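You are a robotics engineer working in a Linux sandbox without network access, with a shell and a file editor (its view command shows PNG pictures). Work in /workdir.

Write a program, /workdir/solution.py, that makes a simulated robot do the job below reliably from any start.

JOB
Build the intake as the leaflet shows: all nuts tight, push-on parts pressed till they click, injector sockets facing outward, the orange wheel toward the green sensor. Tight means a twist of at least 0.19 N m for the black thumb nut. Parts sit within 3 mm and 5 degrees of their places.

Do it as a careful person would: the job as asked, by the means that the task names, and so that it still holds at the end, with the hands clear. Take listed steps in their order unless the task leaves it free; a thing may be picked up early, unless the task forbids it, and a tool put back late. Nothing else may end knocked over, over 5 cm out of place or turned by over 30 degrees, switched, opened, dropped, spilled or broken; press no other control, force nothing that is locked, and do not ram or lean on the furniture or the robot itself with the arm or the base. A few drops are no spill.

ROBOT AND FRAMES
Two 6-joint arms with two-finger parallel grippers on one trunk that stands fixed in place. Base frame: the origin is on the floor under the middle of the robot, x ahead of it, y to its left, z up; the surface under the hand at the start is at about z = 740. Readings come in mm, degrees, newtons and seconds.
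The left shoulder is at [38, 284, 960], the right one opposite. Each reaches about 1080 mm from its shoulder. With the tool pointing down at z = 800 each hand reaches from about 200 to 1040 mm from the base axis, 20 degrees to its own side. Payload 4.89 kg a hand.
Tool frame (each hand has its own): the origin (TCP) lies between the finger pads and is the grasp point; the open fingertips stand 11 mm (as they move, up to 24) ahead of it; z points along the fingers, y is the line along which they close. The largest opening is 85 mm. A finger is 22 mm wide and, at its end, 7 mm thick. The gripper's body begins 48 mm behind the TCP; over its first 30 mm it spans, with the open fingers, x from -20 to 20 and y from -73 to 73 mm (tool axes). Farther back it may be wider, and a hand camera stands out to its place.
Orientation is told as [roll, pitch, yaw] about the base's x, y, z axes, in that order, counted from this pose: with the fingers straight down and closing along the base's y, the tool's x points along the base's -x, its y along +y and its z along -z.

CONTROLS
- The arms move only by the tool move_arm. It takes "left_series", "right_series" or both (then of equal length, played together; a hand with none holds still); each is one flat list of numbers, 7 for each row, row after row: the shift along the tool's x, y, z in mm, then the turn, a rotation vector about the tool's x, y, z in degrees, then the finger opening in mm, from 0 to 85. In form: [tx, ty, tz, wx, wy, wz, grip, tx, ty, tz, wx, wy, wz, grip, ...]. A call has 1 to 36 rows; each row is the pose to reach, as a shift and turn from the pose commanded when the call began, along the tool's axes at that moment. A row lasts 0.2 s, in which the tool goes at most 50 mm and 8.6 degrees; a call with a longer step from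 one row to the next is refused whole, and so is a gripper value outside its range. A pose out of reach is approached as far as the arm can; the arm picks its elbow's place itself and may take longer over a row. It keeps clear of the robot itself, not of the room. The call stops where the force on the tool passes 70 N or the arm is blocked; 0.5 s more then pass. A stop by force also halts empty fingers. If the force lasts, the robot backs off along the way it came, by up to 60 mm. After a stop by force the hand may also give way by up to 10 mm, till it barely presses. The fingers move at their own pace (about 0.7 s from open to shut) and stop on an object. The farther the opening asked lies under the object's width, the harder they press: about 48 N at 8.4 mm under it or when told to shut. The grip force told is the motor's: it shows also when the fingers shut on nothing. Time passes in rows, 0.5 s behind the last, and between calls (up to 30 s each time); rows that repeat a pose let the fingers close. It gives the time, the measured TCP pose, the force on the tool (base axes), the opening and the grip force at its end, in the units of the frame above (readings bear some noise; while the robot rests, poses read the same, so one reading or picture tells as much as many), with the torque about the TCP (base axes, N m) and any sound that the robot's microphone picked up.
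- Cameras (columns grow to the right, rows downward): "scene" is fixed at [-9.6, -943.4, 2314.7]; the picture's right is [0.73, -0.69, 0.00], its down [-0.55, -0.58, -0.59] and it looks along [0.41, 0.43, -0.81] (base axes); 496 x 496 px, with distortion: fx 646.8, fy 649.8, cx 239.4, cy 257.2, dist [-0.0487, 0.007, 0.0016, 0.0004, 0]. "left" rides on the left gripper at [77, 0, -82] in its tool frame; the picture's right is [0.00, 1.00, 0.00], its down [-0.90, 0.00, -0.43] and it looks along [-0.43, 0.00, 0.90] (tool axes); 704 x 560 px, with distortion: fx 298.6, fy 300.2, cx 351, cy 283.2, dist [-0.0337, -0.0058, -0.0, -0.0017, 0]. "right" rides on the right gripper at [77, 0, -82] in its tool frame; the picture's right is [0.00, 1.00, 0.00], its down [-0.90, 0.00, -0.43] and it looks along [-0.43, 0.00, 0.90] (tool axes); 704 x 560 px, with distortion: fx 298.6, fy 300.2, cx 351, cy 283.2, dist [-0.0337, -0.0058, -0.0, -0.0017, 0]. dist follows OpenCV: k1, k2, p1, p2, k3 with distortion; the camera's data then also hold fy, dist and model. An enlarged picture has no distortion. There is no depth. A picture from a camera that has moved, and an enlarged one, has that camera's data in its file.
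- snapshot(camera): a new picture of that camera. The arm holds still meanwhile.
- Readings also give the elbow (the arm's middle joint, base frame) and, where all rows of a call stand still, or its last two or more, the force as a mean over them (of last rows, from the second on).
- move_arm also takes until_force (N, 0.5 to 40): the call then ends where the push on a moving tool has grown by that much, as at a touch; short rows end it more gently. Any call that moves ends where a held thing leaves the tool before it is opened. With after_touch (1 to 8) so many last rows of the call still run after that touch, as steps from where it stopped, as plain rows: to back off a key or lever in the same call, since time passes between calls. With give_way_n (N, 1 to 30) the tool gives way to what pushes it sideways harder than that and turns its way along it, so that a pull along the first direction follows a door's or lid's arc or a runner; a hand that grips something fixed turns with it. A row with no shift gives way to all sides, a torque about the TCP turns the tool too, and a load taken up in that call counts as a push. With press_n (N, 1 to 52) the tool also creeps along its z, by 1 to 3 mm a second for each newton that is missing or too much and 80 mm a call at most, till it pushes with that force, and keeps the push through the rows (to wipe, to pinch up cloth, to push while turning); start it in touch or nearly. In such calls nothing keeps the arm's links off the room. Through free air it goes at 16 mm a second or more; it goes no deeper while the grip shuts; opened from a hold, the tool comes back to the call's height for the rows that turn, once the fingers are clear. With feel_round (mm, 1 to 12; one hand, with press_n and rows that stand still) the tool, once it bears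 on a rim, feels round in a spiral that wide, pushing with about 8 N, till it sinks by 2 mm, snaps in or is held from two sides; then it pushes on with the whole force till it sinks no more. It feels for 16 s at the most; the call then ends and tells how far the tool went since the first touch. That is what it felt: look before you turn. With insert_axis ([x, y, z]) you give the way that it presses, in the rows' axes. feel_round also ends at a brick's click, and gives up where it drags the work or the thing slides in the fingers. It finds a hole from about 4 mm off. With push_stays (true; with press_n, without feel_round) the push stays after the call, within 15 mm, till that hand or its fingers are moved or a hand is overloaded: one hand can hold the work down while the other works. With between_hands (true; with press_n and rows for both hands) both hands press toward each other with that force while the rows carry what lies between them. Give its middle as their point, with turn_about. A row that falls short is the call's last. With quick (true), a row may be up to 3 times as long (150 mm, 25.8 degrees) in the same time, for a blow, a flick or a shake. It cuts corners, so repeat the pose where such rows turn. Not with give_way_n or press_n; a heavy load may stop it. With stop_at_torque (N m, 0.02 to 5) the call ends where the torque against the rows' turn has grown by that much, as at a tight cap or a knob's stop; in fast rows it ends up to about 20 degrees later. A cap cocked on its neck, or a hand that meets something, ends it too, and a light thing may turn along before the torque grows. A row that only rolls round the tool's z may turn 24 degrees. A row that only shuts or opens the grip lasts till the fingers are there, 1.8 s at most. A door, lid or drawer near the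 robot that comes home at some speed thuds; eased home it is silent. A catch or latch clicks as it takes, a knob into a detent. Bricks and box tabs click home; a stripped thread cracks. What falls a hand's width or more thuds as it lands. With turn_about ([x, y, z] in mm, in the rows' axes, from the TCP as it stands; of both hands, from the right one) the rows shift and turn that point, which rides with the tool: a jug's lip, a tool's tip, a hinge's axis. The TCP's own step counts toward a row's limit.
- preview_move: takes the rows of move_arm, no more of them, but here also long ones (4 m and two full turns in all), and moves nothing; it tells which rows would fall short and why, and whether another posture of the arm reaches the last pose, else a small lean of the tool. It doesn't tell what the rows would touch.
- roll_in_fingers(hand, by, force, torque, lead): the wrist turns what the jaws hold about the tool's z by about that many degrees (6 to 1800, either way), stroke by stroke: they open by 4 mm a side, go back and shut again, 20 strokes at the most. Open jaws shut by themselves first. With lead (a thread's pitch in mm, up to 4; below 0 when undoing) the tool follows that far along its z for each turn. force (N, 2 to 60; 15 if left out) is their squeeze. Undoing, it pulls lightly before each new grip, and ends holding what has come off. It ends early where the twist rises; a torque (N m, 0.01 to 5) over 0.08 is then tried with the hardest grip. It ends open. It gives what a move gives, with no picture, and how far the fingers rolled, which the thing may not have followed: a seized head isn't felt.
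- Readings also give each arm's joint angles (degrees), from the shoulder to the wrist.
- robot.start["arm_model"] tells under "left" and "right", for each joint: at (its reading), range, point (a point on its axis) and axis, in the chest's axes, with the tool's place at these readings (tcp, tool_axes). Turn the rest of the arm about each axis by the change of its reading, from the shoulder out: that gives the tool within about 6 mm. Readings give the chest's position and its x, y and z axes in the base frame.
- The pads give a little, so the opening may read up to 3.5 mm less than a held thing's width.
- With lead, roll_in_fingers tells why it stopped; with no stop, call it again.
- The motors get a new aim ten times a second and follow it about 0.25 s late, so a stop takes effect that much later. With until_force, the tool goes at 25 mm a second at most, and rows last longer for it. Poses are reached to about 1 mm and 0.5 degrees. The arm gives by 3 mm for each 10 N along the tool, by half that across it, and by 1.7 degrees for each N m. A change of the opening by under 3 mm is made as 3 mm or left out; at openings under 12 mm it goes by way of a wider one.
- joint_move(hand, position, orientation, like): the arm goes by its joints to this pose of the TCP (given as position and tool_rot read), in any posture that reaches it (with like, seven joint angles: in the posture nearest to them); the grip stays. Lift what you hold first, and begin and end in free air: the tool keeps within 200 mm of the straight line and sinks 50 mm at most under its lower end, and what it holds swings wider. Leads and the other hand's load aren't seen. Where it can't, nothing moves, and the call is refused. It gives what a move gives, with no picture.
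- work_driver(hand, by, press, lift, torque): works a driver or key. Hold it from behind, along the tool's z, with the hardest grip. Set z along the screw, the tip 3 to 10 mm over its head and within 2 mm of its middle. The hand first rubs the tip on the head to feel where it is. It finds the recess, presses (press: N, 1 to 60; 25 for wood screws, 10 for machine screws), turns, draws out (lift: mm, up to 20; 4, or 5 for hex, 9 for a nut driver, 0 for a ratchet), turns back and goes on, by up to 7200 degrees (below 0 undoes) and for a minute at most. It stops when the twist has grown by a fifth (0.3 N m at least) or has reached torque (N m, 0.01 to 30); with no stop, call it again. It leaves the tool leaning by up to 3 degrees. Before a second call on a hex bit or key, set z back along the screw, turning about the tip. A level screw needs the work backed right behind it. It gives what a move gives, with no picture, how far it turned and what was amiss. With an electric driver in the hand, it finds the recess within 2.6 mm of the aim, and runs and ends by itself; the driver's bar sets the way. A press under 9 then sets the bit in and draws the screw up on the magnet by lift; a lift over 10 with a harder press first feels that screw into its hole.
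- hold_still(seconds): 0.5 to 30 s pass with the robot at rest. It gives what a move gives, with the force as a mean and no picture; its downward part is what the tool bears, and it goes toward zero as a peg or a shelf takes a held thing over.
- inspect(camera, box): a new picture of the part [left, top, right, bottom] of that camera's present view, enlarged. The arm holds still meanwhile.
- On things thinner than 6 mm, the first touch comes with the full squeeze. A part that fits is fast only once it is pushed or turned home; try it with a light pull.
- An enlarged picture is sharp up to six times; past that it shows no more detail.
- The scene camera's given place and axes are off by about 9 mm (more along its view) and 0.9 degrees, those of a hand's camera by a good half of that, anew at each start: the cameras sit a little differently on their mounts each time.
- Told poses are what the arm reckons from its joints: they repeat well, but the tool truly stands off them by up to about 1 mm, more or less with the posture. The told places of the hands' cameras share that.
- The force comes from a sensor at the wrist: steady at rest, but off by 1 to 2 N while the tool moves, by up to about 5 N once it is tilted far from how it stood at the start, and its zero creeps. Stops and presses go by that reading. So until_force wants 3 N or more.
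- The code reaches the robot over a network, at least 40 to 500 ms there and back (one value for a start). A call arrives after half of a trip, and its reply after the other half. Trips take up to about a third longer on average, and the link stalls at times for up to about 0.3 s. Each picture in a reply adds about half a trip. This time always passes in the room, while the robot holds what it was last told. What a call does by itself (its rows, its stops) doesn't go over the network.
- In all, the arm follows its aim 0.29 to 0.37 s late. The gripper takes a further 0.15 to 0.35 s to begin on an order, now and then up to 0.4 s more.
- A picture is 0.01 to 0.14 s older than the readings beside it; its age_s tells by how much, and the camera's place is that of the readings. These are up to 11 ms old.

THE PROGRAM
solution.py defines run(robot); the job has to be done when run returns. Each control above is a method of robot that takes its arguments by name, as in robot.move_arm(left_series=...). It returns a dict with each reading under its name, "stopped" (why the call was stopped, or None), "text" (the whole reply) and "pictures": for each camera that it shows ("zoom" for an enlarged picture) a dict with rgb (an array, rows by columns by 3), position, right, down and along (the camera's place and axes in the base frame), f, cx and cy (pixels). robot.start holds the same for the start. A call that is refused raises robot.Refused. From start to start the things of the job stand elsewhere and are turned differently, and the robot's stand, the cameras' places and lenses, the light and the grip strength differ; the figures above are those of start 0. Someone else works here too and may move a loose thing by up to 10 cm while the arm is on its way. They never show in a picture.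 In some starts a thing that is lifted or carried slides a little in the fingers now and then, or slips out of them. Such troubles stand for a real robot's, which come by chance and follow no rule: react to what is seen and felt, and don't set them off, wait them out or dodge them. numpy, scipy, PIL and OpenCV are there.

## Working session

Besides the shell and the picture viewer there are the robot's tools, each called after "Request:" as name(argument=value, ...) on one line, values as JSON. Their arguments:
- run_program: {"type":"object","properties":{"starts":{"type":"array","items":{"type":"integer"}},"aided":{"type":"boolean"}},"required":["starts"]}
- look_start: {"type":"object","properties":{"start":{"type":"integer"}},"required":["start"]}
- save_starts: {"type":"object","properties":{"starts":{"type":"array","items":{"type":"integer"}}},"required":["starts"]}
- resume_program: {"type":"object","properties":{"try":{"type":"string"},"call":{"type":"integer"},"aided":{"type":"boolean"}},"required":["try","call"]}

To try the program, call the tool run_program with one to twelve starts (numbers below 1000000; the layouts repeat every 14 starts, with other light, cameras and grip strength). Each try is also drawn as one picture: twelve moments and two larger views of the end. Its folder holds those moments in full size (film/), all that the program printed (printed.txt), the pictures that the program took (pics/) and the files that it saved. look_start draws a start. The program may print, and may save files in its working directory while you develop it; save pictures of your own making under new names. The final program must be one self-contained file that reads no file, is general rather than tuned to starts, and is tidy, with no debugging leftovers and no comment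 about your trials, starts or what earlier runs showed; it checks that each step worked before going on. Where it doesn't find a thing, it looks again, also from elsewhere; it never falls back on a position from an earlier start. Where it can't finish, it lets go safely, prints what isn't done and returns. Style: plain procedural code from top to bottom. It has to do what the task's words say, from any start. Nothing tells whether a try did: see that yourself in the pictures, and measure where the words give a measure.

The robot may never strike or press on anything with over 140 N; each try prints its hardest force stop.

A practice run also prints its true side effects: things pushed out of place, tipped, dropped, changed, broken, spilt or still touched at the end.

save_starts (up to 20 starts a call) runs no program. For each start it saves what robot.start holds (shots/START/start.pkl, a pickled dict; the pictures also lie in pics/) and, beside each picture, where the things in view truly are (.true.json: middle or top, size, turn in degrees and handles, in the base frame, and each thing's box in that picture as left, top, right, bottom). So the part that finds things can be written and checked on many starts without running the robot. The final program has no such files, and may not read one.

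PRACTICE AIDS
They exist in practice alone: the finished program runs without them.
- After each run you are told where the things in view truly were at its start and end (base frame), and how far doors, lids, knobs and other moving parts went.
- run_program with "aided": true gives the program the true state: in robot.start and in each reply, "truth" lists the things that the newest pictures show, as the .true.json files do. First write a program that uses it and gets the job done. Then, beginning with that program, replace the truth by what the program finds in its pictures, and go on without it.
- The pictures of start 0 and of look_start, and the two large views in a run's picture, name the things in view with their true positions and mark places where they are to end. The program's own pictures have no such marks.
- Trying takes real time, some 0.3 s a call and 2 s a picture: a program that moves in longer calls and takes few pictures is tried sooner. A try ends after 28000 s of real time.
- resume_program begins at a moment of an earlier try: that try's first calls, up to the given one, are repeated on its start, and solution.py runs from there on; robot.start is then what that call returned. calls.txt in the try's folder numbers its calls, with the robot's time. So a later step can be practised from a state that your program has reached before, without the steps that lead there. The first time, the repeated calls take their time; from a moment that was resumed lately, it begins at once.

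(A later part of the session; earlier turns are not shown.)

Request:
run_program(starts=[30,41,29,31,35,39], aided=true)

```text
start 30: the program ran to its end; ended at 2076 s after 694 calls; force stops 0; side effects: none; picture: runs/020_start30/film.png
truly, at the start (base frame, mm): red fuel rail middle [830.0, 109.0, 754.0], turned -177.0 degrees; carbon plenum cover middle [717.0, -137.0, 769.0], turned -98.0 degrees; short silver trumpet middle [950.0, -711.0, 758.0], turned -126.0 degrees; long blue trumpet middle [890.0, -381.0, 767.0], turned 132.0 degrees; long blue trumpet middle [762.0, -397.0, 767.0], turned -117.0 degrees; short silver trumpet middle [923.0, -605.0, 758.0], turned 108.0 degrees; fuel injector middle [653.0, 142.0, 748.0], turned -95.0 degrees; fuel injector middle [936.0, 250.0, 748.0], turned -84.0 degrees; fuel injector middle [798.0, 339.0, 748.0], turned 22.0 degrees; fuel injector middle [1010.0, -23.0, 748.0], turned 70.0 degrees; black thumb nut middle [830.0, 262.0, 747.0], turned -84.0 degrees; black thumb nut middle [677.0, 216.0, 747.0], turned 42.0 degrees; black thumb nut middle [614.0, -101.0, 747.0], turned 147.0 degrees; black thumb nut middle [731.0, 207.0, 747.0], turned -161.0 degrees; grey pressure sensor middle [893.0, -484.0, 750.0], turned 30.0 degrees; green temperature sensor middle [852.0, -549.0, 749.0], turned 35.0 degrees
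truly, at the end (base frame, mm): red fuel rail middle [816.0, -178.0, 813.0], turned -90.0 degrees; carbon plenum cover middle [907.0, -170.0, 831.0], turned -90.0 degrees; fuel injector middle [825.0, -138.0, 782.0], turned -90.0 degrees; fuel injector middle [825.0, -202.0, 782.0], turned -90.0 degrees; fuel injector middle [825.0, -74.0, 782.0], turned -90.0 degrees; fuel injector middle [825.0, -266.0, 782.0], turned -90.0 degrees; black thumb nut middle [892.0, -338.0, 813.0], turned -45.0 degrees; black thumb nut middle [802.0, -234.0, 834.0], turned 97.0 degrees; black thumb nut middle [802.0, -106.0, 834.0], turned -128.0 degrees; black thumb nut middle [892.0, -2.0, 813.0], turned -18.0 degrees; grey pressure sensor middle [907.0, -88.0, 860.0], turned 90.0 degrees; green temperature sensor middle [907.0, -252.0, 860.0], turned 22.0 degrees; white restrictor middle [907.0, -170.0, 881.0], turned -41.0 degrees; throttle body middle [907.0, -175.0, 920.0], turned -89.0 degrees; red air filter middle [907.0, -170.0, 955.0], turned 103.0 degrees
The intake is built.

start 41: the program ran to its end; ended at 1984 s after 682 calls; force stops 0; side effects: none; picture: runs/020_start41/film.png
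truly, at the start (base frame, mm): red fuel rail middle [731.0, -85.0, 754.0], turned 90.0 degrees; carbon plenum cover middle [627.0, -104.0, 769.0], turned -88.0 degrees; short silver trumpet middle [907.0, -344.0, 758.0], turned 4.0 degrees; long blue trumpet middle [950.0, -146.0, 767.0], turned 89.0 degrees; long blue trumpet middle [965.0, -432.0, 767.0], turned -146.0 degrees; short silver trumpet middle [702.0, -373.0, 758.0], turned -89.0 degrees; fuel injector middle [626.0, 199.0, 748.0], turned -87.0 degrees; fuel injector middle [724.0, 171.0, 748.0], turned -98.0 degrees; fuel injector middle [659.0, 259.0, 748.0], turned -126.0 degrees; fuel injector middle [955.0, 0.0, 748.0], turned -6.0 degrees; black thumb nut middle [924.0, 365.0, 747.0], turned 122.0 degrees; black thumb nut middle [705.0, 381.0, 747.0], turned 110.0 degrees; black thumb nut middle [697.0, 129.0, 747.0], turned 98.0 degrees; black thumb nut middle [652.0, 394.0, 747.0], turned 161.0 degrees; grey pressure sensor middle [938.0, -277.0, 750.0], turned -13.0 degrees; green temperature sensor middle [612.0, -452.0, 749.0], turned -89.0 degrees
truly, at the end (base frame, mm): red fuel rail middle [766.0, -78.0, 813.0], turned -90.0 degrees; carbon plenum cover middle [857.0, -70.0, 831.0], turned -90.0 degrees; fuel injector middle [775.0, -38.0, 782.0], turned -90.0 degrees; fuel injector middle [775.0, -102.0, 782.0], turned -90.0 degrees; fuel injector middle [775.0, 26.0, 782.0], turned -89.0 degrees; fuel injector middle [775.0, -166.0, 782.0], turned -90.0 degrees; black thumb nut middle [842.0, -238.0, 813.0], turned 140.0 degrees; black thumb nut middle [842.0, 98.0, 813.0], turned -173.0 degrees; black thumb nut middle [752.0, -134.0, 834.0], turned 172.0 degrees; black thumb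 nut middle [752.0, -6.0, 834.0], turned -129.0 degrees; grey pressure sensor middle [857.0, 12.0, 860.0], turned 90.0 degrees; green temperature sensor middle [857.0, -152.0, 860.0], turned -20.0 degrees; white restrictor middle [857.0, -70.0, 881.0], turned -168.0 degrees; throttle body middle [857.0, -75.0, 920.0], turned -91.0 degrees; red air filter middle [857.0, -70.0, 955.0], turned -65.0 degrees
Trouble: the injector is no longer at its place
Trouble: the injector is no longer at its place
Trouble: the injector is no longer at its place
The intake is built.

start 29: the program ran to its end; ended at 4063 s after 1452 calls; force stops 0; side effects: none; picture: runs/020_start29/film.png
truly, at the start (base frame, mm): red fuel rail middle [807.0, 74.0, 754.0], turned 7.0 degrees; carbon plenum cover middle [579.0, -253.0, 769.0], turned -93.0 degrees; short silver trumpet middle [639.0, -639.0, 758.0], turned -1.0 degrees; long blue trumpet middle [904.0, -343.0, 767.0], turned 126.0 degrees; long blue trumpet middle [1025.0, -577.0, 767.0], turned -97.0 degrees; short silver trumpet middle [770.0, -412.0, 758.0], turned -144.0 degrees; fuel injector middle [832.0, 239.0, 748.0], turned -79.0 degrees; fuel injector middle [893.0, -106.0, 748.0], turned 108.0 degrees; fuel injector middle [665.0, -65.0, 750.0], turned -164.0 degrees; fuel injector middle [1007.0, 222.0, 748.0], turned 37.0 degrees; black thumb nut middle [770.0, 263.0, 747.0], turned -112.0 degrees; black thumb nut middle [686.0, 362.0, 747.0], turned -89.0 degrees; black thumb nut middle [628.0, 168.0, 747.0], turned 79.0 degrees; black thumb nut middle [611.0, 80.0, 747.0], turned 31.0 degrees; grey pressure sensor middle [858.0, -567.0, 750.0], turned 47.0 degrees; green temperature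 sensor middle [534.0, -601.0, 749.0], turned 146.0 degrees
truly, at the end (base frame, mm): red fuel rail middle [716.0, -177.0, 813.0], turned -90.0 degrees; carbon plenum cover middle [807.0, -170.0, 831.0], turned -90.0 degrees; fuel injector middle [725.0, -74.0, 782.0], turned -90.0 degrees; fuel injector middle [725.0, -266.0, 782.0], turned -90.0 degrees; fuel injector middle [725.0, -202.0, 782.0], turned -90.0 degrees; fuel injector middle [725.0, -138.0, 782.0], turned -90.0 degrees; black thumb nut middle [792.0, -2.0, 813.0], turned -26.0 degrees; black thumb nut middle [702.0, -234.0, 834.0], turned -75.0 degrees; black thumb nut middle [702.0, -106.0, 834.0], turned 157.0 degrees; black thumb nut middle [792.0, -338.0, 813.0], turned 119.0 degrees; grey pressure sensor middle [807.0, -88.0, 860.0], turned 90.0 degrees; green temperature sensor middle [807.0, -252.0, 860.0], turned 57.0 degrees; white restrictor middle [807.0, -170.0, 881.0], turned -163.0 degrees; throttle body middle [807.0, -175.0, 920.0], turned -89.0 degrees; red air filter middle [558.0, -215.0, 766.0], turned 113.0 degrees
Trouble: the injector slipped out
Trouble: the injector slipped out
Trouble: the injector cannot be taken from where it lies
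Trouble: the injector cannot be taken from where it lies
Trouble: the rail slipped out
Trouble: the nut slipped out
Trouble: the silver trumpet slipped out
Trouble: the blue trumpet slipped out
Trouble: the blue trumpet is no longer at its place
Trouble: the blue trumpet is no longer at its place
Trouble: the blue trumpet is no longer at its place
Trouble: the fingers missed the blue trumpet
Trouble: the blue trumpet does not sit right
Trouble: the fingers missed the blue trumpet
Trouble: the fingers missed the blue trumpet
Trouble: the fingers missed the blue trumpet
Trouble: the blue trumpet is not where it seemed to be
Trouble: the blue trumpet is no longer at its place
Trouble: the blue trumpet is no longer at its place
FAILED ('blue trumpet', 'base', (0, -32, 38.5))
Trouble: the silver trumpet slipped out
Trouble: the nut slipped out
Trouble: the nut slipped out
Trouble: the grey sensor slipped out
Trouble: the green sensor slipped out
Trouble: the restrictor slipped out
Trouble: the throttle slipped out
Trouble: the filter slipped out
Trouble: the fingers missed the filter
Trouble: the fingers missed the filter
Trouble: the fingers missed the filter
Trouble: the fingers missed the filter
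Trouble: the fingers missed the filter
Trouble: the fingers missed the filter
Trouble: the fingers missed the filter
Trouble: the fingers missed the filter
Trouble: the fingers missed the filter
Trouble: the fingers missed the filter
Trouble: the fingers missed the filter
FAILED ('filter', 'cover', (0, 0, 126.6))
The intake is built.

start 31: the program ran to its end; ended at 229 s after 99 calls; force stops 0; side effects: in injector2 is still touched; picture: runs/020_start31/film.png
truly, at the start (base frame, mm): red fuel rail middle [724.0, 132.0, 754.0], turned 165.0 degrees; carbon plenum cover middle [549.0, -146.0, 769.0], turned -84.0 degrees; short silver trumpet middle [754.0, -648.0, 758.0], turned -88.0 degrees; long blue trumpet middle [840.0, -415.0, 767.0], turned 134.0 degrees; long blue trumpet middle [559.0, -555.0, 767.0], turned 72.0 degrees; short silver trumpet middle [599.0, -374.0, 758.0], turned -88.0 degrees; fuel injector middle [949.0, 273.0, 748.0], turned -52.0 degrees; fuel injector middle [545.0, 339.0, 748.0], turned -159.0 degrees; fuel injector middle [783.0, 365.0, 748.0], turned 90.0 degrees; fuel injector middle [795.0, 295.0, 748.0], turned 101.0 degrees; black thumb nut middle [509.0, 83.0, 747.0], turned -38.0 degrees; black thumb nut middle [720.0, 311.0, 747.0], turned -149.0 degrees; black thumb nut middle [530.0, 216.0, 747.0], turned -175.0 degrees; black thumb nut middle [491.0, 286.0, 747.0], turned 134.0 degrees; grey pressure sensor middle [491.0, -432.0, 750.0], turned -132.0 degrees; green temperature sensor middle [676.0, -500.0, 749.0], turned -153.0 degrees
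truly, at the end (base frame, mm): red fuel rail middle [724.0, 132.0, 754.0], turned 165.0 degrees; carbon plenum cover middle [549.0, -146.0, 769.0], turned -84.0 degrees; short silver trumpet middle [754.0, -648.0, 758.0], turned -88.0 degrees; long blue trumpet middle [840.0, -415.0, 767.0], turned 134.0 degrees; long blue trumpet middle [559.0, -555.0, 767.0], turned 72.0 degrees; short silver trumpet middle [599.0, -374.0, 758.0], turned -88.0 degrees; fuel injector middle [949.0, 273.0, 748.0], turned -52.0 degrees; fuel injector middle [675.0, -24.0, 782.0], turned -90.0 degrees; fuel injector middle [538.0, -92.0, 985.0], turned -178.0 degrees; fuel injector middle [795.0, 295.0, 748.0], turned 101.0 degrees; black thumb nut middle [509.0, 83.0, 747.0], turned -38.0 degrees; black thumb nut middle [720.0, 311.0, 747.0], turned -149.0 degrees; black thumb nut middle [530.0, 216.0, 747.0], turned -175.0 degrees; black thumb nut middle [491.0, 286.0, 747.0], turned 134.0 degrees; green temperature sensor middle [676.0, -500.0, 749.0], turned -153.0 degrees; red air filter middle [860.0, -537.0, 767.0], turned -132.0 degrees
 the injector
Trouble: there is no room for the injector
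Trouble: there is no room for the injector
Trouble: there is no room for the injector
Trouble: there is no room for the injector
Trouble: there is no room for the injector
FAILED ('green sensor', 'cover', (0, -82, 45))
Trouble: there is no room for the injector
Trouble: there is no room for the injector
Trouble: there is no room for the injector
Trouble: there is no room for the injector
Trouble: there is no room for the injector
Trouble: there is no room for the injector
Trouble: there is no room for the injector
Trouble: there is no room for the injector
Trouble: there is no room for the injector
Trouble: there is no room for the injector
Trouble: there is no room for the injector
Trouble: there is no room for the injector
FAILED ('restrictor', 'cover', (0, 0, 48))
Trouble: there is no room for the injector
Trouble: there is no room for the injector
Trouble: there is no room for the injector
Trouble: there is no room for the injector
Trouble: there is no room for the injector
Trouble: there is no room for the injector
Trouble: there is no room for the injector
Trouble: there is no room for the injector
Trouble: there is no room for the injector
Trouble: there is no room for the injector
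Trouble: there is no room for the injector
Trouble: there is no room for the injector
FAILED ('throttle', 'cover', (0, 0, 100.3))
Trouble: there is no room for the injector
Trouble: there is no room for the injector
Trouble: there is no room for the injector
Trouble: there is no room for the injector
Trouble: there is no room for the injector
Trouble: there is no room for the injector
Trouble: there is no room for the injector
Trouble: there is no room for the injector
Trouble: there is no room for the injector
Trouble: there is no room for the injector
Trouble: there is no room for the injector
Trouble: there is no room for the injector
FAILED ('filter', 'cover', (0, 0, 126.6))
Trouble: there is no room for the injector
Trouble: there is no room for the injector
Trouble: there is no room for the injector
Trouble: there is no room for the injector
Trouble: there is no room for the injector
Trouble: there is no room for the injector
Trouble: there is no room for the injector
Trouble: there is no room for the injector
Trouble: there is no room for the injector
Trouble: there is no room for the injector
Trouble: there is no room for the injector
Trouble: there is no room for the injector
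FAILED ()
The intake is built.

start 35: the program ran to its end; ended at 4473 s after 1571 calls; force stops 0; side effects: in injector2 on the floor; in trumpet1 on the floor; in heat on the floor; in filter on the floor; picture: runs/020_start35/film.png
truly, at the start (base frame, mm): red fuel rail middle [691.0, 416.0, 754.0], turned -31.0 degrees; carbon plenum cover middle [603.0, -36.0, 769.0], turned 91.0 degrees; short silver trumpet middle [603.0, -525.0, 758.0], turned -98.0 degrees; long blue trumpet middle [682.0, -485.0, 767.0], turned 63.0 degrees; long blue trumpet middle [795.0, -578.0, 767.0], turned 139.0 degrees; short silver trumpet middle [712.0, -310.0, 758.0], turned -6.0 degrees; fuel injector middle [877.0, 59.0, 748.0], turned 173.0 degrees; fuel injector middle [927.0, 132.0, 748.0], turned 61.0 degrees; fuel injector middle [525.0, 317.0, 748.0], turned 35.0 degrees; fuel injector middle [848.0, 132.0, 748.0], turned -96.0 degrees; black thumb nut middle [730.0, 204.0, 747.0], turned 23.0 degrees; black thumb nut middle [646.0, 199.0, 747.0], turned 86.0 degrees; black thumb nut middle [959.0, 193.0, 747.0], turned 175.0 degrees; black thumb nut middle [591.0, 287.0, 747.0], turned 170.0 degrees; grey pressure sensor middle [853.0, -390.0, 750.0], turned 16.0 degrees; green temperature sensor middle [539.0, -296.0, 749.0], turned -76.0 degrees
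truly, at the end (base frame, mm): red fuel rail middle [716.0, -78.0, 813.0], turned -90.0 degrees; carbon plenum cover middle [807.0, -70.0, 831.0], turned -90.0 degrees; fuel injector middle [725.0, -102.0, 782.0], turned -90.0 degrees; fuel injector middle [725.0, 26.0, 782.0], turned -89.0 degrees; fuel injector middle [280.0, 51.0, 12.0], turned -17.0 degrees; fuel injector middle [725.0, -38.0, 782.0], turned -90.0 degrees; black thumb nut middle [702.0, -134.0, 834.0], turned 91.0 degrees; black thumb nut middle [792.0, -238.0, 813.0], turned -99.0 degrees; black thumb nut middle [792.0, 98.0, 813.0], turned -104.0 degrees; black thumb nut middle [702.0, -6.0, 834.0], turned -90.0 degrees; grey pressure sensor middle [808.0, 12.0, 860.0], turned 89.0 degrees; green temperature sensor middle [366.0, -137.0, 9.0], turned 147.0 degrees; white restrictor middle [807.0, -70.0, 881.0], turned -146.0 degrees; throttle body middle [807.0, -75.0, 920.0], turned -90.0 degrees
Trouble: the injector slipped out
Trouble: the injector slipped out
Trouble: the injector is not where it seemed to be
Trouble: no injector is to be seen
Trouble: no injector is to be seen
Trouble: no injector is to be seen
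Trouble: no injector is to be seen
Trouble: no injector is to be seen
Trouble: no injector is to be seen
Trouble: no injector is to be seen
Trouble: no injector is to be seen
Trouble: no injector is to be seen
Trouble: no injector is to be seen
Trouble: no injector is to be seen
Trouble: no injector is to be seen
FAILED ('injector', 'base', (-78, -96, 16))
Trouble: the rail slipped out
Trouble: the nut slipped out
Trouble: the nut slipped out
Trouble: the nut slipped out
Trouble: the blue trumpet slipped out
Trouble: no blue trumpet is to be seen
Trouble: no blue trumpet is to be seen
Trouble: no blue trumpet is to be seen
Trouble: no blue trumpet is to be seen
Trouble: no blue trumpet is to be seen
Trouble: no blue trumpet is to be seen
Trouble: no blue trumpet is to be seen
Trouble: no blue trumpet is to be seen
Trouble: no blue trumpet is to be seen
Trouble: no blue trumpet is to be seen
Trouble: no blue trumpet is to be seen
Trouble: no blue trumpet is to be seen
FAILED ('blue trumpet', 'base', (0, -32, 38.5))
Trouble: the silver trumpet slipped out
Trouble: the grey sensor slipped out
Trouble: the green sensor slipped out
Trouble: no green sensor is to be seen
Trouble: no green sensor is to be seen
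Trouble: no green sensor is to be seen
Trouble: no green sensor is to be seen
Trouble: no green sensor is to be seen
Trouble: no green sensor is to be seen
Trouble: no green sensor is to be seen
Trouble: no green sensor is to be seen
Trouble: no green sensor is to be seen
Trouble: no green sensor is to be seen
Trouble: no green sensor is to be seen
FAILED ('green sensor', 'cover', (0, -82, 45))
Trouble: the restrictor slipped out
Trouble: the throttle slipped out
Trouble: the filter slipped out
Trouble: no filter is to be seen
Trouble: no filter is to be seen
Trouble: no filter is to be seen
Trouble: no filter is to be seen
Trouble: no filter is to be seen
Trouble: no filter is to be seen
Trouble: no filter is to be seen
Trouble: no filter is to be seen
Trouble: no filter is to be seen
Trouble: no filter is to be seen
Trouble: no filter is to be seen
FAILED ('filter', 'cover', (0, 0, 126.6))
The intake is built.

start 39: the program ran to its end; ended at 243 s after 102 calls; force stops 0; side effects: in injector0 is still touched; picture: runs/020_start39/film.png
truly, at the start (base frame, mm): red fuel rail middle [605.0, 293.0, 754.0], turned -178.0 degrees; carbon plenum cover middle [429.0, 44.0, 769.0], turned -87.0 degrees; short silver trumpet middle [744.0, -63.0, 758.0], turned 179.0 degrees; long blue trumpet middle [485.0, -375.0, 767.0], turned 173.0 degrees; long blue trumpet middle [730.0, -248.0, 767.0], turned 106.0 degrees; short silver trumpet middle [786.0, -360.0, 758.0], turned 114.0 degrees; fuel injector middle [402.0, 316.0, 748.0], turned 71.0 degrees; fuel injector middle [583.0, 464.0, 748.0], turned 124.0 degrees; fuel injector middle [725.0, 142.0, 748.0], turned 178.0 degrees; fuel injector middle [689.0, 479.0, 748.0], turned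 51.0 degrees; black thumb nut middle [525.0, 209.0, 747.0], turned 162.0 degrees; black thumb nut middle [391.0, 393.0, 747.0], turned 15.0 degrees; black thumb nut middle [860.0, 269.0, 747.0], turned 166.0 degrees; black thumb nut middle [500.0, 431.0, 747.0], turned 159.0 degrees; grey pressure sensor middle [517.0, 21.0, 750.0], turned -86.0 degrees; green temperature sensor middle [520.0, -89.0, 749.0], turned -33.0 degrees
truly, at the end (base frame, mm): red fuel rail middle [605.0, 293.0, 754.0], turned -178.0 degrees; carbon plenum cover middle [429.0, 44.0, 769.0], turned -87.0 degrees; short silver trumpet middle [744.0, -63.0, 758.0], turned 179.0 degrees; long blue trumpet middle [485.0, -375.0, 767.0], turned 173.0 degrees; fuel injector middle [539.0, -92.0, 985.0], turned -178.0 degrees; fuel injector middle [583.0, 464.0, 748.0], turned 124.0 degrees; fuel injector middle [725.0, 142.0, 748.0], turned 178.0 degrees; fuel injector middle [575.0, 126.0, 782.0], turned -90.0 degrees; black thumb nut middle [525.0, 209.0, 747.0], turned 162.0 degrees; black thumb nut middle [391.0, 393.0, 747.0], turned 15.0 degrees; black thumb nut middle [860.0, 269.0, 747.0], turned 166.0 degrees; black thumb nut middle [500.0, 431.0, 747.0], turned 159.0 degrees; grey pressure sensor middle [517.0, 21.0, 750.0], turned -86.0 degrees; green temperature sensor middle [520.0, -89.0, 749.0], turned -33.0 degrees; white restrictor middle [637.0, -246.0, 764.0], turned -121.0 degrees; throttle body middle [541.0, -293.0, 758.0], turned 5.0 degrees
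 the injector
Trouble: there is no room for the injector
Trouble: there is no room for the injector
Trouble: there is no room for the injector
Trouble: there is no room for the injector
Trouble: there is no room for the injector
FAILED ('green sensor', 'cover', (0, -82, 45))
Trouble: there is no room for the injector
Trouble: there is no room for the injector
Trouble: there is no room for the injector
Trouble: there is no room for the injector
Trouble: there is no room for the injector
Trouble: there is no room for the injector
Trouble: there is no room for the injector
Trouble: there is no room for the injector
Trouble: there is no room for the injector
Trouble: there is no room for the injector
Trouble: there is no room for the injector
Trouble: there is no room for the injector
FAILED ('restrictor', 'cover', (0, 0, 48))
Trouble: there is no room for the injector
Trouble: there is no room for the injector
Trouble: there is no room for the injector
Trouble: there is no room for the injector
Trouble: there is no room for the injector
Trouble: there is no room for the injector
Trouble: there is no room for the injector
Trouble: there is no room for the injector
Trouble: there is no room for the injector
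Trouble: there is no room for the injector
Trouble: there is no room for the injector
Trouble: there is no room for the injector
FAILED ('throttle', 'cover', (0, 0, 100.3))
Trouble: there is no room for the injector
Trouble: there is no room for the injector
Trouble: there is no room for the injector
Trouble: there is no room for the injector
Trouble: there is no room for the injector
Trouble: there is no room for the injector
Trouble: there is no room for the injector
Trouble: there is no room for the injector
Trouble: there is no room for the injector
Trouble: there is no room for the injector
Trouble: there is no room for the injector
Trouble: there is no room for the injector
FAILED ('filter', 'cover', (0, 0, 126.6))
Trouble: there is no room for the injector
Trouble: there is no room for the injector
Trouble: there is no room for the injector
Trouble: there is no room for the injector
Trouble: there is no room for the injector
Trouble: there is no room for the injector
Trouble: there is no room for the injector
Trouble: there is no room for the injector
Trouble: there is no room for the injector
Trouble: there is no room for the injector
Trouble: there is no room for the injector
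Trouble: there is no room for the injector
FAILED ()
The intake is built.
```

```bash
cd /workdir && ls && wc -l src/*.py && cat build.sh && ls runs | tail -5 && ls runs/020* | head -30
```

```text
build.sh
data
dev
mont.py
pics
runs
shots
solution.py
src
start0
v
   17 src/00_header.py
  182 src/10_geometry.py
  151 src/20_shapes.py
  157 src/30_arm.py
  294 src/40_vision.py
  155 src/45_finding.py
  347 src/50_planning.py
  234 src/55_looking.py
  276 src/60_handling.py
  107 src/70_job.py
 1920 total
#!/bin/bash
# usage: build.sh final | build.sh [stop_after_step] [run_folder step]
cd /workdir
python - "$@" <<'P'
import sys,glob,pickle,os
s='\n\n'.join(open(f).read() for f in sorted(glob.glob('src/*.py'))); a=sys.argv[1:]
if a[:1]!=['final']:
    res=(a[1],int(a[2])) if len(a)>2 else None
    s+='\n_STOP=%s; _RESUME=%r\n'%(a[0] if a else 99,res)+open('dev/hooks.py').read()+(open(os.environ['X']).read() if os.environ.get('X') else '')
    if res: print('resume at call',pickle.load(open('runs/%s/ck%d.pkl'%res,'rb'))['n'])
open('solution.py','w').write(s); compile(s,'s','exec'); print(s.count('\n'),'lines')
P
020_start30
020_start31
020_start35
020_start39
020_start41
runs/020_start29:
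calls.txt
ck0.pkl
ck1.pkl
ck10.pkl
ck11.pkl
ck12.pkl
ck13.pkl
ck14.pkl
ck15.pkl
ck16.pkl
ck17.pkl
ck18.pkl
ck2.pkl
ck3.pkl
ck4.pkl
ck5.pkl
ck6.pkl
ck7.pkl
ck8.pkl
ck9.pkl
film
film.png
log.txt
pics
printed.txt
solution.py
views.pkl

runs/020_start30:
```

```bash
cd /workdir && cat src/00_header.py src/10_geometry.py src/20_shapes.py
```

```text
"""Build the intake as its leaflet shows.

The hand cameras find each part by its colours and measure it by its edges. A planner chooses the
hand and the hold, if need be by way of the other hand or the table. Each part is lined up with its
seat by sight, pressed or screwed home by force, and looked at again once it is let go.
Lengths are in mm and angles in degrees; a pose is a 4 x 4 matrix.
"""
import contextlib
import functools
import itertools

import cv2
import numpy as np
from scipy.spatial.transform import Rotation

TABLE = 740.0

# ---------------------------------------------------------------- geometry

X, Y, Z = np.eye(3)
inv = np.linalg.inv
norm = np.linalg.norm


def unit(v):
    v = np.asarray(v, float)
    return v / np.maximum(norm(v, axis=-1, keepdims=True), 1e-9)


def rot(degrees):
    """The rotation matrices of one or more rotation vectors."""
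    return Rotation.from_rotvec(np.radians(degrees)).as_matrix()


def rotvec(R):
    return np.degrees(Rotation.from_matrix(R[..., :3, :3]).as_rotvec())


def pose(p=(0, 0, 0), R=np.eye(3)):
    T = np.zeros(np.broadcast_shapes(np.shape(p)[:-1], np.shape(R)[:-2]) + (4, 4))
    T[..., :3, :3], T[..., :3, 3], T[..., 3, 3] = R, p, 1
    return T


def turn(degrees):
    return pose(R=rot(degrees))


def spins(step):
    return turn(np.arange(0, 360, step)[:, None] * Z)


def shifted(T, by):
    return pose(T[..., :3, 3] + by, T[..., :3, :3])


def pairs(A, B):
    """The product of each pose of A with each pose of B."""
    return (A.reshape(-1, 1, 4, 4) @ B.reshape(1, -1, 4, 4)).reshape(-1, 4, 4)


def apply(T, points):
    if T.ndim == 2:
        return np.asarray(points, float) @ T[:3, :3].T + T[:3, 3]
    return points @ T[:, :3, :3].swapaxes(1, 2) + T[:, None, :3, 3]


def angle(a, b):
    return np.degrees(np.arccos(np.clip((unit(a) * unit(b)).sum(-1), -1, 1)))


def heading(v):
    return np.degrees(np.arctan2(v[1], v[0]))


def aligning(a, b):
    """The smallest rotation that takes direction a to direction b."""
    return rot(unit(np.cross(a, b)) * angle(a, b))


def outline(half_x, half_y, corner=0):
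    """Corners of a rounded rectangle, a circle if all three measures are equal."""
    if corner == 0:
        return np.array([[1, 1], [-1, 1], [-1, -1], [1, -1]]) * [half_x, half_y]
    if half_x == half_y == corner:
        a = np.radians(np.arange(0, 360, 10))
        return corner * np.c_[np.cos(a), np.sin(a)]
    a = np.radians(np.arange(4)[:, None] * 90 + np.linspace(0, 90, 7)).ravel()
    centres = np.repeat(outline(half_x - corner, half_y - corner), 7, axis=0)
    return centres + corner * np.c_[np.cos(a), np.sin(a)]


def solid(colour, low, high, z0, z1, at=np.eye(4)):
    """A convex piece between two outlines at the heights z0 and z1 of the frame `at`."""
    a, b = apply(at, np.c_[low, np.full(len(low), z0)]), apply(at, np.c_[high, np.full(len(high), z1)])
    normals = np.vstack([unit(np.cross(np.roll(a, -1, 0) - a, b - a)), -at[:3, 2], at[:3, 2]])
    offsets = (normals * np.vstack([a, a[0], b[0]])).sum(1)
    centre = (a + b).mean(0) / 2
    return dict(colour=colour, rings=(a, b), normals=normals, offsets=offsets, centre=centre,
                radius=norm(np.vstack([a, b]) - centre, axis=1).max())


def block(colour, xs, ys, zs, corner=0, taper=0):
    half = np.array([xs[1] - xs[0], ys[1] - ys[0]]) / 2
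    at = pose([np.mean(xs), np.mean(ys), 0])
    return [solid(colour, outline(*half, corner), outline(*(half - taper), corner), *zs, at)]


def bar(colour, start, end, half_x, half_y):
    section, way = outline(half_x, half_y), np.subtract(end, start)
    return [solid(colour, section, section, -half_y, norm(way) + half_y, pose(start, aligning(Z, way)))]


def lathe(colour, profile, at=(0, 0, 0), axis=Z):
    """The pieces of a turned shape, from its (height, radius) profile."""
    frame = pose(at, aligning(Z, axis))
    return [solid(colour, outline(r0, r0, r0), outline(r1, r1, r1), z0, z1, frame)
            for (z0, r0), (z1, r1) in zip(profile, profile[1:]) if z1 > z0]


def disc(colour, radius, at, facing=1):
    """A patch of colour on a face that looks up (1) or down (-1)."""
    return [dict(colour=colour, at=np.array(at, float), size=radius, normal=Z * facing)]


def ring(colour, radius, at, facing=1):
    """A disc with a sharp rim, such as a hole."""
    return [dict(disc(colour, radius, at, facing)[0], hole=np.c_[outline(radius, radius, radius), np.zeros(36)] + at)]


def edge_samples(pieces, step):
    """Points on all edges: place, direction and the normals of the two faces that meet there."""
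    rows = []
    for piece in pieces:
        if 'hole' in piece:
            a = piece['hole'][::1 if piece['size'] > 3 * step else 2]
            n = np.tile(piece['normal'], (len(a), 1))
            rows.append(np.stack([a, unit(np.roll(a, -1, 0) - np.roll(a, 1, 0)), n, n], 1))
        if 'rings' not in piece:
            continue
        (a, b), n = piece['rings'], piece['normals']
        sides = n[:-2]
        for start, end, n1, n2 in ((a, np.roll(a, -1, 0), sides, sides * 0 + n[-2]),
                                   (b, np.roll(b, -1, 0), sides, sides * 0 + n[-1]),
                                   (a, b, sides, np.roll(sides, 1, 0))):
            steps = norm(end - start, axis=1) / step
            marks = np.cumsum(steps) if end is not b else np.cumsum(np.ceil(steps))
            s = np.arange(0.5, marks[-1])
            i = np.searchsorted(marks, s)
            t = (marks[i] - s) / np.diff(marks, prepend=0)[i]
            rows.append(np.stack([end[i] + (start - end)[i] * t[:, None], unit(end - start)[i], n1[i], n2[i]], 1))
    return np.concatenate(rows)


def depth_in(pieces, points):
    """How far each point lies inside the pieces; below zero outside."""
    return np.max([(p['offsets'] - points @ p['normals'].T).min(1) for p in pieces], axis=0)


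def surface_samples(pieces, step):
    """Points spread over the outer surface, with their normals and colours."""
    solids = [p for p in pieces if 'rings' in p]
    random = np.random.default_rng(0)
    points, normals, colours = [], [], []
    for piece in solids:
        a, b = piece['rings']
        a2, b2, count = np.roll(a, -1, 0), np.roll(b, -1, 0), len(a)
        triangles = np.concatenate([np.stack(t, 1) for t in (
            (a, a2, b), (a2, b2, b), (a, a2, a * 0 + a.mean(0)), (b, b2, b * 0 + b.mean(0)))])
        faces = np.r_[np.arange(count), np.arange(count), [count] * count, [count + 1] * count]
        area = np.cumsum(norm(np.cross(*(triangles[:, 1:] - triangles[:, :1]).swapaxes(0, 1)), axis=1)) / 2
        i = np.searchsorted(area, np.arange(0.5 * step ** 2, area[-1], step ** 2))
        points.append((random.dirichlet([1, 1, 1], len(i))[:, :, None] * triangles[i]).sum(1))
        normals.append(piece['normals'][faces[i]])
        colours += [piece['colour']] * len(i)
    points, normals, colours = np.vstack(points), np.vstack(normals), np.array(colours, dtype=object)
    for piece in pieces:
        if 'rings' not in piece:
            offset = points - piece['at']
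            colours[(abs(offset[:, 2]) < 0.1) & (norm(offset, axis=1) < piece['size'])] = piece['colour']
    outer = depth_in(solids, points + 0.2 * normals) < 0
    return points[outer], normals[outer], colours[outer]


def hidden(solids, points, eye):
    """Which of the points the solids hide from the eye."""
    result = np.zeros(len(points), bool)
    rays = eye - points
    directions = unit(rays)
    for piece in solids:
        offset = piece['centre'] - points
        along = np.maximum((offset * directions).sum(1), 0)
        i = np.flatnonzero(~result & ((offset ** 2).sum(1) - along ** 2 < piece['radius'] ** 2))
        if len(i):
            room = piece['offsets'] - 0.15 - points[i] @ piece['normals'].T
            rate = rays[i] @ piece['normals'].T + 1e-9
            t = room / rate
            result[i] = np.where(rate < 0, t, 0).max(1).clip(0) < np.where(rate > 0, t, 1).min(1).clip(None, 1)
    return result
# ---------------------------------------------------------------- the kit
# Each part's frame lies in the middle of its underside, turned as it is when fitted.
# The base's x points from the injector bosses to the tray, its y to the left.

ROW = (96, 32, -32, -96)
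BOSS_X = -78
RAIL_STUDS = [(-106, 64), (-106, -64)]
COVER_STUDS = [(-16, 168), (-16, -168)]


def base_pieces():
    pieces = block('steel', (-121, 51.5), (-185, 185), (0, 10))
    pieces += block('slate', (-44, 44), (-138, 138), (42.5, 46.5), 17)
    for y in ROW:
        pieces += lathe('slate', [(10, 13), (26, 13)], (BOSS_X, y, 0)) + ring('dark', 6.2, (BOSS_X, y, 26))
        pieces += lathe('dark', [(10, 23.7), (16, 23.7), (16, 21.5), (42.5, 21.5)], (0, y, 0))
        pieces += ring('dark', 18.2, (0, y, 46.5))
    for s in (1, -1):
        pieces += block('slate', sorted((s * 40, s * 44)), (-121, 121), (46.5, 62))
        pieces += block('slate', (-27, 27), sorted((s * 134, s * 138)), (46.5, 62))
    for studs, top in ((RAIL_STUDS, 80.4), (COVER_STUDS, 62.2)):
        tip = top + (12.2 if studs is RAIL_STUDS else 10.3)
        for x, y in studs:
            pieces += lathe('steel', [(10, 7), (top, 7), (top, 3), (tip - 2, 3), (tip, 1.8)], (x, y, 0))
    return pieces


def cover_pieces():
    pieces = block('dark', (-44, 44), (-134.5, 134.5), (0, 42), 19, 11)
    pieces += lathe('steel', [(42, 24), (48, 24), (48, 20), (56.5, 20), (58, 18.6)]) + ring('dark', 14.8, (0, 0, 58))
    pieces += block('steel', (-11, 11), (68, 96), (42, 45)) + lathe('steel', [(45, 3.4), (51, 3.4), (52, 2.4)], (0, 82, 0))
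    pieces += lathe('brass', [(42, 10), (45, 10), (45, 4.9), (52, 4.9), (53, 3.9)], (0, -82, 0))
    for x, y in COVER_STUDS:
        pieces += block('steel', (x - 11, x + 11), sorted((y * 0.77, y * 178 / 168)), (0, 4)) + ring('dark', 3.4, (x, y, 4))
    return pieces


def rail_pieces():
    pieces = block('red', (-9.5, 9.5), (-110, 110), (9.7, 27))
    pieces += lathe('blue', [(-133, 4), (-129.5, 5.8), (-118, 5.8), (-118, 7.6), (116, 7.6)], (0, 0, 18), Y)
    for y in ROW:
        pieces += lathe('red', [(0, 9), (9.7, 9)], (0, y, 0))
    for _, y in RAIL_STUDS:
        pieces += block('red', (-38, -9), (y - 10, y + 10), (20.5, 27), 2) + ring('dark', 3.5, (-28, y, 27))
    return pieces


def trumpet_pieces(wall, mouth, core, top):
    return (lathe(wall, [(0, 17.7), (8, 17.7), (8, 21), (11, 21), (11, 18), (top - 12, 18), (top - 4, 20.3)])
            + lathe(mouth, [(top - 4, 20.3), (top - 2, 25), (top, 25)]) + ring(mouth, 22, (0, 0, top))
            + disc(core, 13, (0, 0, top)) + disc(core, 14, (0, 0, 0), -1))


PIECES = {
    'base': base_pieces(),
    'cover': cover_pieces(),
    'rail': rail_pieces(),
    'leaflet': [solid('white', outline(94, 213) + (94, 0), outline(2, 213) + (154, 0), 0, 263)],
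    'holder': block('white', (-92, 92), (-20, 20), (0, 14))
    + [ring('slate', 6.8, (x, 0, 14))[0] for x in (-69, -23, 23, 69)],
    'injector': lathe('chrome', [(0, 4.7), (1.3, 6), (10, 6), (10, 8.5), (21, 8.5)])
    + lathe('yellow', [(21, 8.5), (38, 8.5), (40, 7)]) + lathe('chrome', [(40, 5), (50.6, 5), (52, 3.7)])
    + block('dark', (-18.8, -6), (-6.3, 6.3), (26, 37)),
    'nut': lathe('dark', [(0, 7.2), (4.2, 7.2), (4.2, 11.6), (14.3, 11.6), (15, 11)]) + ring('dark', 4.1, (0, 0, 15))
    + ring('dark', 4.1, (0, 0, 0), -1),
    'blue trumpet': trumpet_pieces('blue', 'blue', 'blue', 54),
    'silver trumpet': trumpet_pieces('mirror', 'steel', 'chrome', 36),
    'green sensor': lathe('brass', [(0, 9.5), (9, 9.5)]) + lathe('green', [(9, 8.5), (24, 8.5), (26, 7)])
    + ring('dark', 4.5, (0, 0, 26)) + ring('dark', 5.2, (0, 0, 0), -1),
    'grey sensor': block('slate', (-10, 10), (-14, 14), (0, 10), 1.7) + block('slate', (-10, 10), (-14, 14), (10, 16), 1.7)
    + block('slate', (-10, 10), (-14, 14), (16, 16.8), 1.7, 1.2) + block('dark', (-4.4, 4.4), (-6, 6), (16.8, 25), 1)
    + ring('dark', 3.8, (0, 0, 0), -1),
    'restrictor': lathe('white', [(0, 24.5), (13.4, 24.5), (17.4, 19.1), (39.4, 13.7), (44.2, 14.6), (49.2, 23.3), (52.3, 23.3),
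                                  (52.3, 20), (60.5, 20), (62, 18.6)]) + ring('steel', 21.5, (0, 0, 0), -1)
    + ring('steel', 15.8, (0, 0, 62)),
    'throttle': lathe('mirror', [(0, 24.3), (26.3, 24.3)]) + lathe('steel', [(26.3, 19.8), (34.7, 19.8), (36.2, 18.4)])
    + disc('steel', 25, (0, 0, 26.3)) + ring('brass', 15.2, (0, 0, 36.2)) + lathe('orange', [(-34.2, 12), (-28.6, 12)], (0, 0, 16.8), Y),
    'filter': lathe('dark', [(0, 24.9), (11, 24.9), (11, 28.6), (15, 28.6)]) + lathe('maroon', [(15, 27.6), (51, 22.6)])
    + lathe('steel', [(51, 23.2), (54, 23.2)]),
}

# How a thing can rest on the table, as (tilt of its axis, spin about it); the likeliest come first.
UPRIGHT, UPSIDE_DOWN = (0, 0), (180, 0)
RESTS = {
    'injector': [(tilt, spin) for tilt in (90, 78, 102) for spin in (97, -97)] + [(63, 180), UPRIGHT],
    'nut': [UPRIGHT, UPSIDE_DOWN, (90, 0)],
    'rail': [UPRIGHT, UPSIDE_DOWN, (90, 0), (35, 180)],
    'blue trumpet': [UPRIGHT, UPSIDE_DOWN, (85, 0)],
    'silver trumpet': [UPRIGHT, UPSIDE_DOWN, (81, 0)],
    'green sensor': [(93, 0), UPRIGHT, UPSIDE_DOWN],
    'grey sensor': [(90, 0), (90, 90), UPRIGHT],
    'restrictor': [(91, 0), UPRIGHT, UPSIDE_DOWN],
    'throttle': [UPRIGHT, UPSIDE_DOWN, (90, 25), (90, 155), (90, -45), (90, -135)],
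    'filter': [UPRIGHT, UPSIDE_DOWN, (98, 0)],
}
# These have to point the right way; their last piece, the socket or the wheel, shows it.
MARKED = ('injector', 'throttle')
ROUND = ('nut', 'blue trumpet', 'silver trumpet', 'green sensor', 'restrictor', 'filter')


def fingertip(opening):
    """How far the fingertips stand ahead of the TCP."""
    return np.sqrt(57.15 ** 2 - (opening / 2 - 6.4) ** 2) - 33.3


def pad_pieces(opening):
    pieces, h, tip = [], opening / 2, fingertip(opening)
    for s in (1, -1):
        for inner, outer in ((0, 1.4), (1.4, 6.6)):
            pieces += block('steel', (-11, 11), sorted((s * (h + inner), s * (h + outer))), (tip - 37.5, tip - 3.7))
        pieces += [solid('steel', outline(11, 3.3), outline(7, 3.3), tip - 3.7, tip, pose(s * (h + 3.3) * Y))]
    return pieces


@functools.lru_cache(None)
def gripper_pieces(opening):
    pieces, h, tip = pad_pieces(opening), opening / 2, fingertip(opening)
    for s in (1, -1):
        knuckle, heel = (0, s * (h + 7.5), tip - 42.5), (0, s * (h + 25), tip - 48.5)
        pieces += block('dark', (-8, 8), sorted((s * (h + 6.6), s * (h + 13.2))), (tip - 42, tip - 10))
        pieces += bar('dark', knuckle, heel, 14, 6.5) + bar('dark', (0, s * 13, -77), knuckle, 17.5, 6.3)
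        pieces += bar('dark', (0, s * 58, -75), heel, 14, 8)
    return pieces + block('dark', (-20, 20), (-38, 38), (-80, -48))


WRIST_PIECES = (lathe('dark', [(-190, 41), (-80, 38), (-70, 30)]) + block('dark', (-57, -35), (-20, 20), (-125, -83))
                + block('dark', (35, 75), (-7, 7), (-124, -93)) + block('dark', (64, 102), (-15, 15), (-113, -75)))


@functools.lru_cache(None)
def model(kind):
    """What the cameras and the planner need to know about one kind of thing."""
    pieces = PIECES[kind]
    solids = [p for p in pieces if 'rings' in p]
    corners = np.vstack([r for p in solids for r in p['rings']])
    centre = (corners.min(0) + corners.max(0)) / 2
    radius = norm(corners - centre, axis=1).max()
    points, normals, colours = surface_samples(pieces, radius / 30)
    random = np.random.default_rng(0)
    shares = {c: np.mean(colours == c) for c in sorted(set(colours))}
    chance = np.array([shares[c] for c in colours]) ** -0.5
    spots = random.choice(len(points), 120, replace=False, p=chance / chance.sum())
    outward = unit(random.normal(size=(70, 3)))
    tips = corners[(corners @ outward.T).argmax(0)]
    rests = np.array([turn(tilt * Y) @ turn(spin * Z) for tilt, spin in RESTS.get(kind, [UPRIGHT])])
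    rests = rests @ pose(-centre)
    return dict(solids=solids, corners=corners, centre=centre, radius=radius, skin=points, skin_normals=normals,
                edges=edge_samples(pieces, min(3.01, 0.5 + radius / 50)),
                spots=points[spots], normals=normals[spots], colours=[list(SHADES).index(c) for c in colours[spots]],
                tips=tips, halo=tips + (3 + radius / 25) * outward, outward=outward,
                rests=shifted(rests, -apply(rests, corners)[..., 2].min(1)[:, None] * Z))
```

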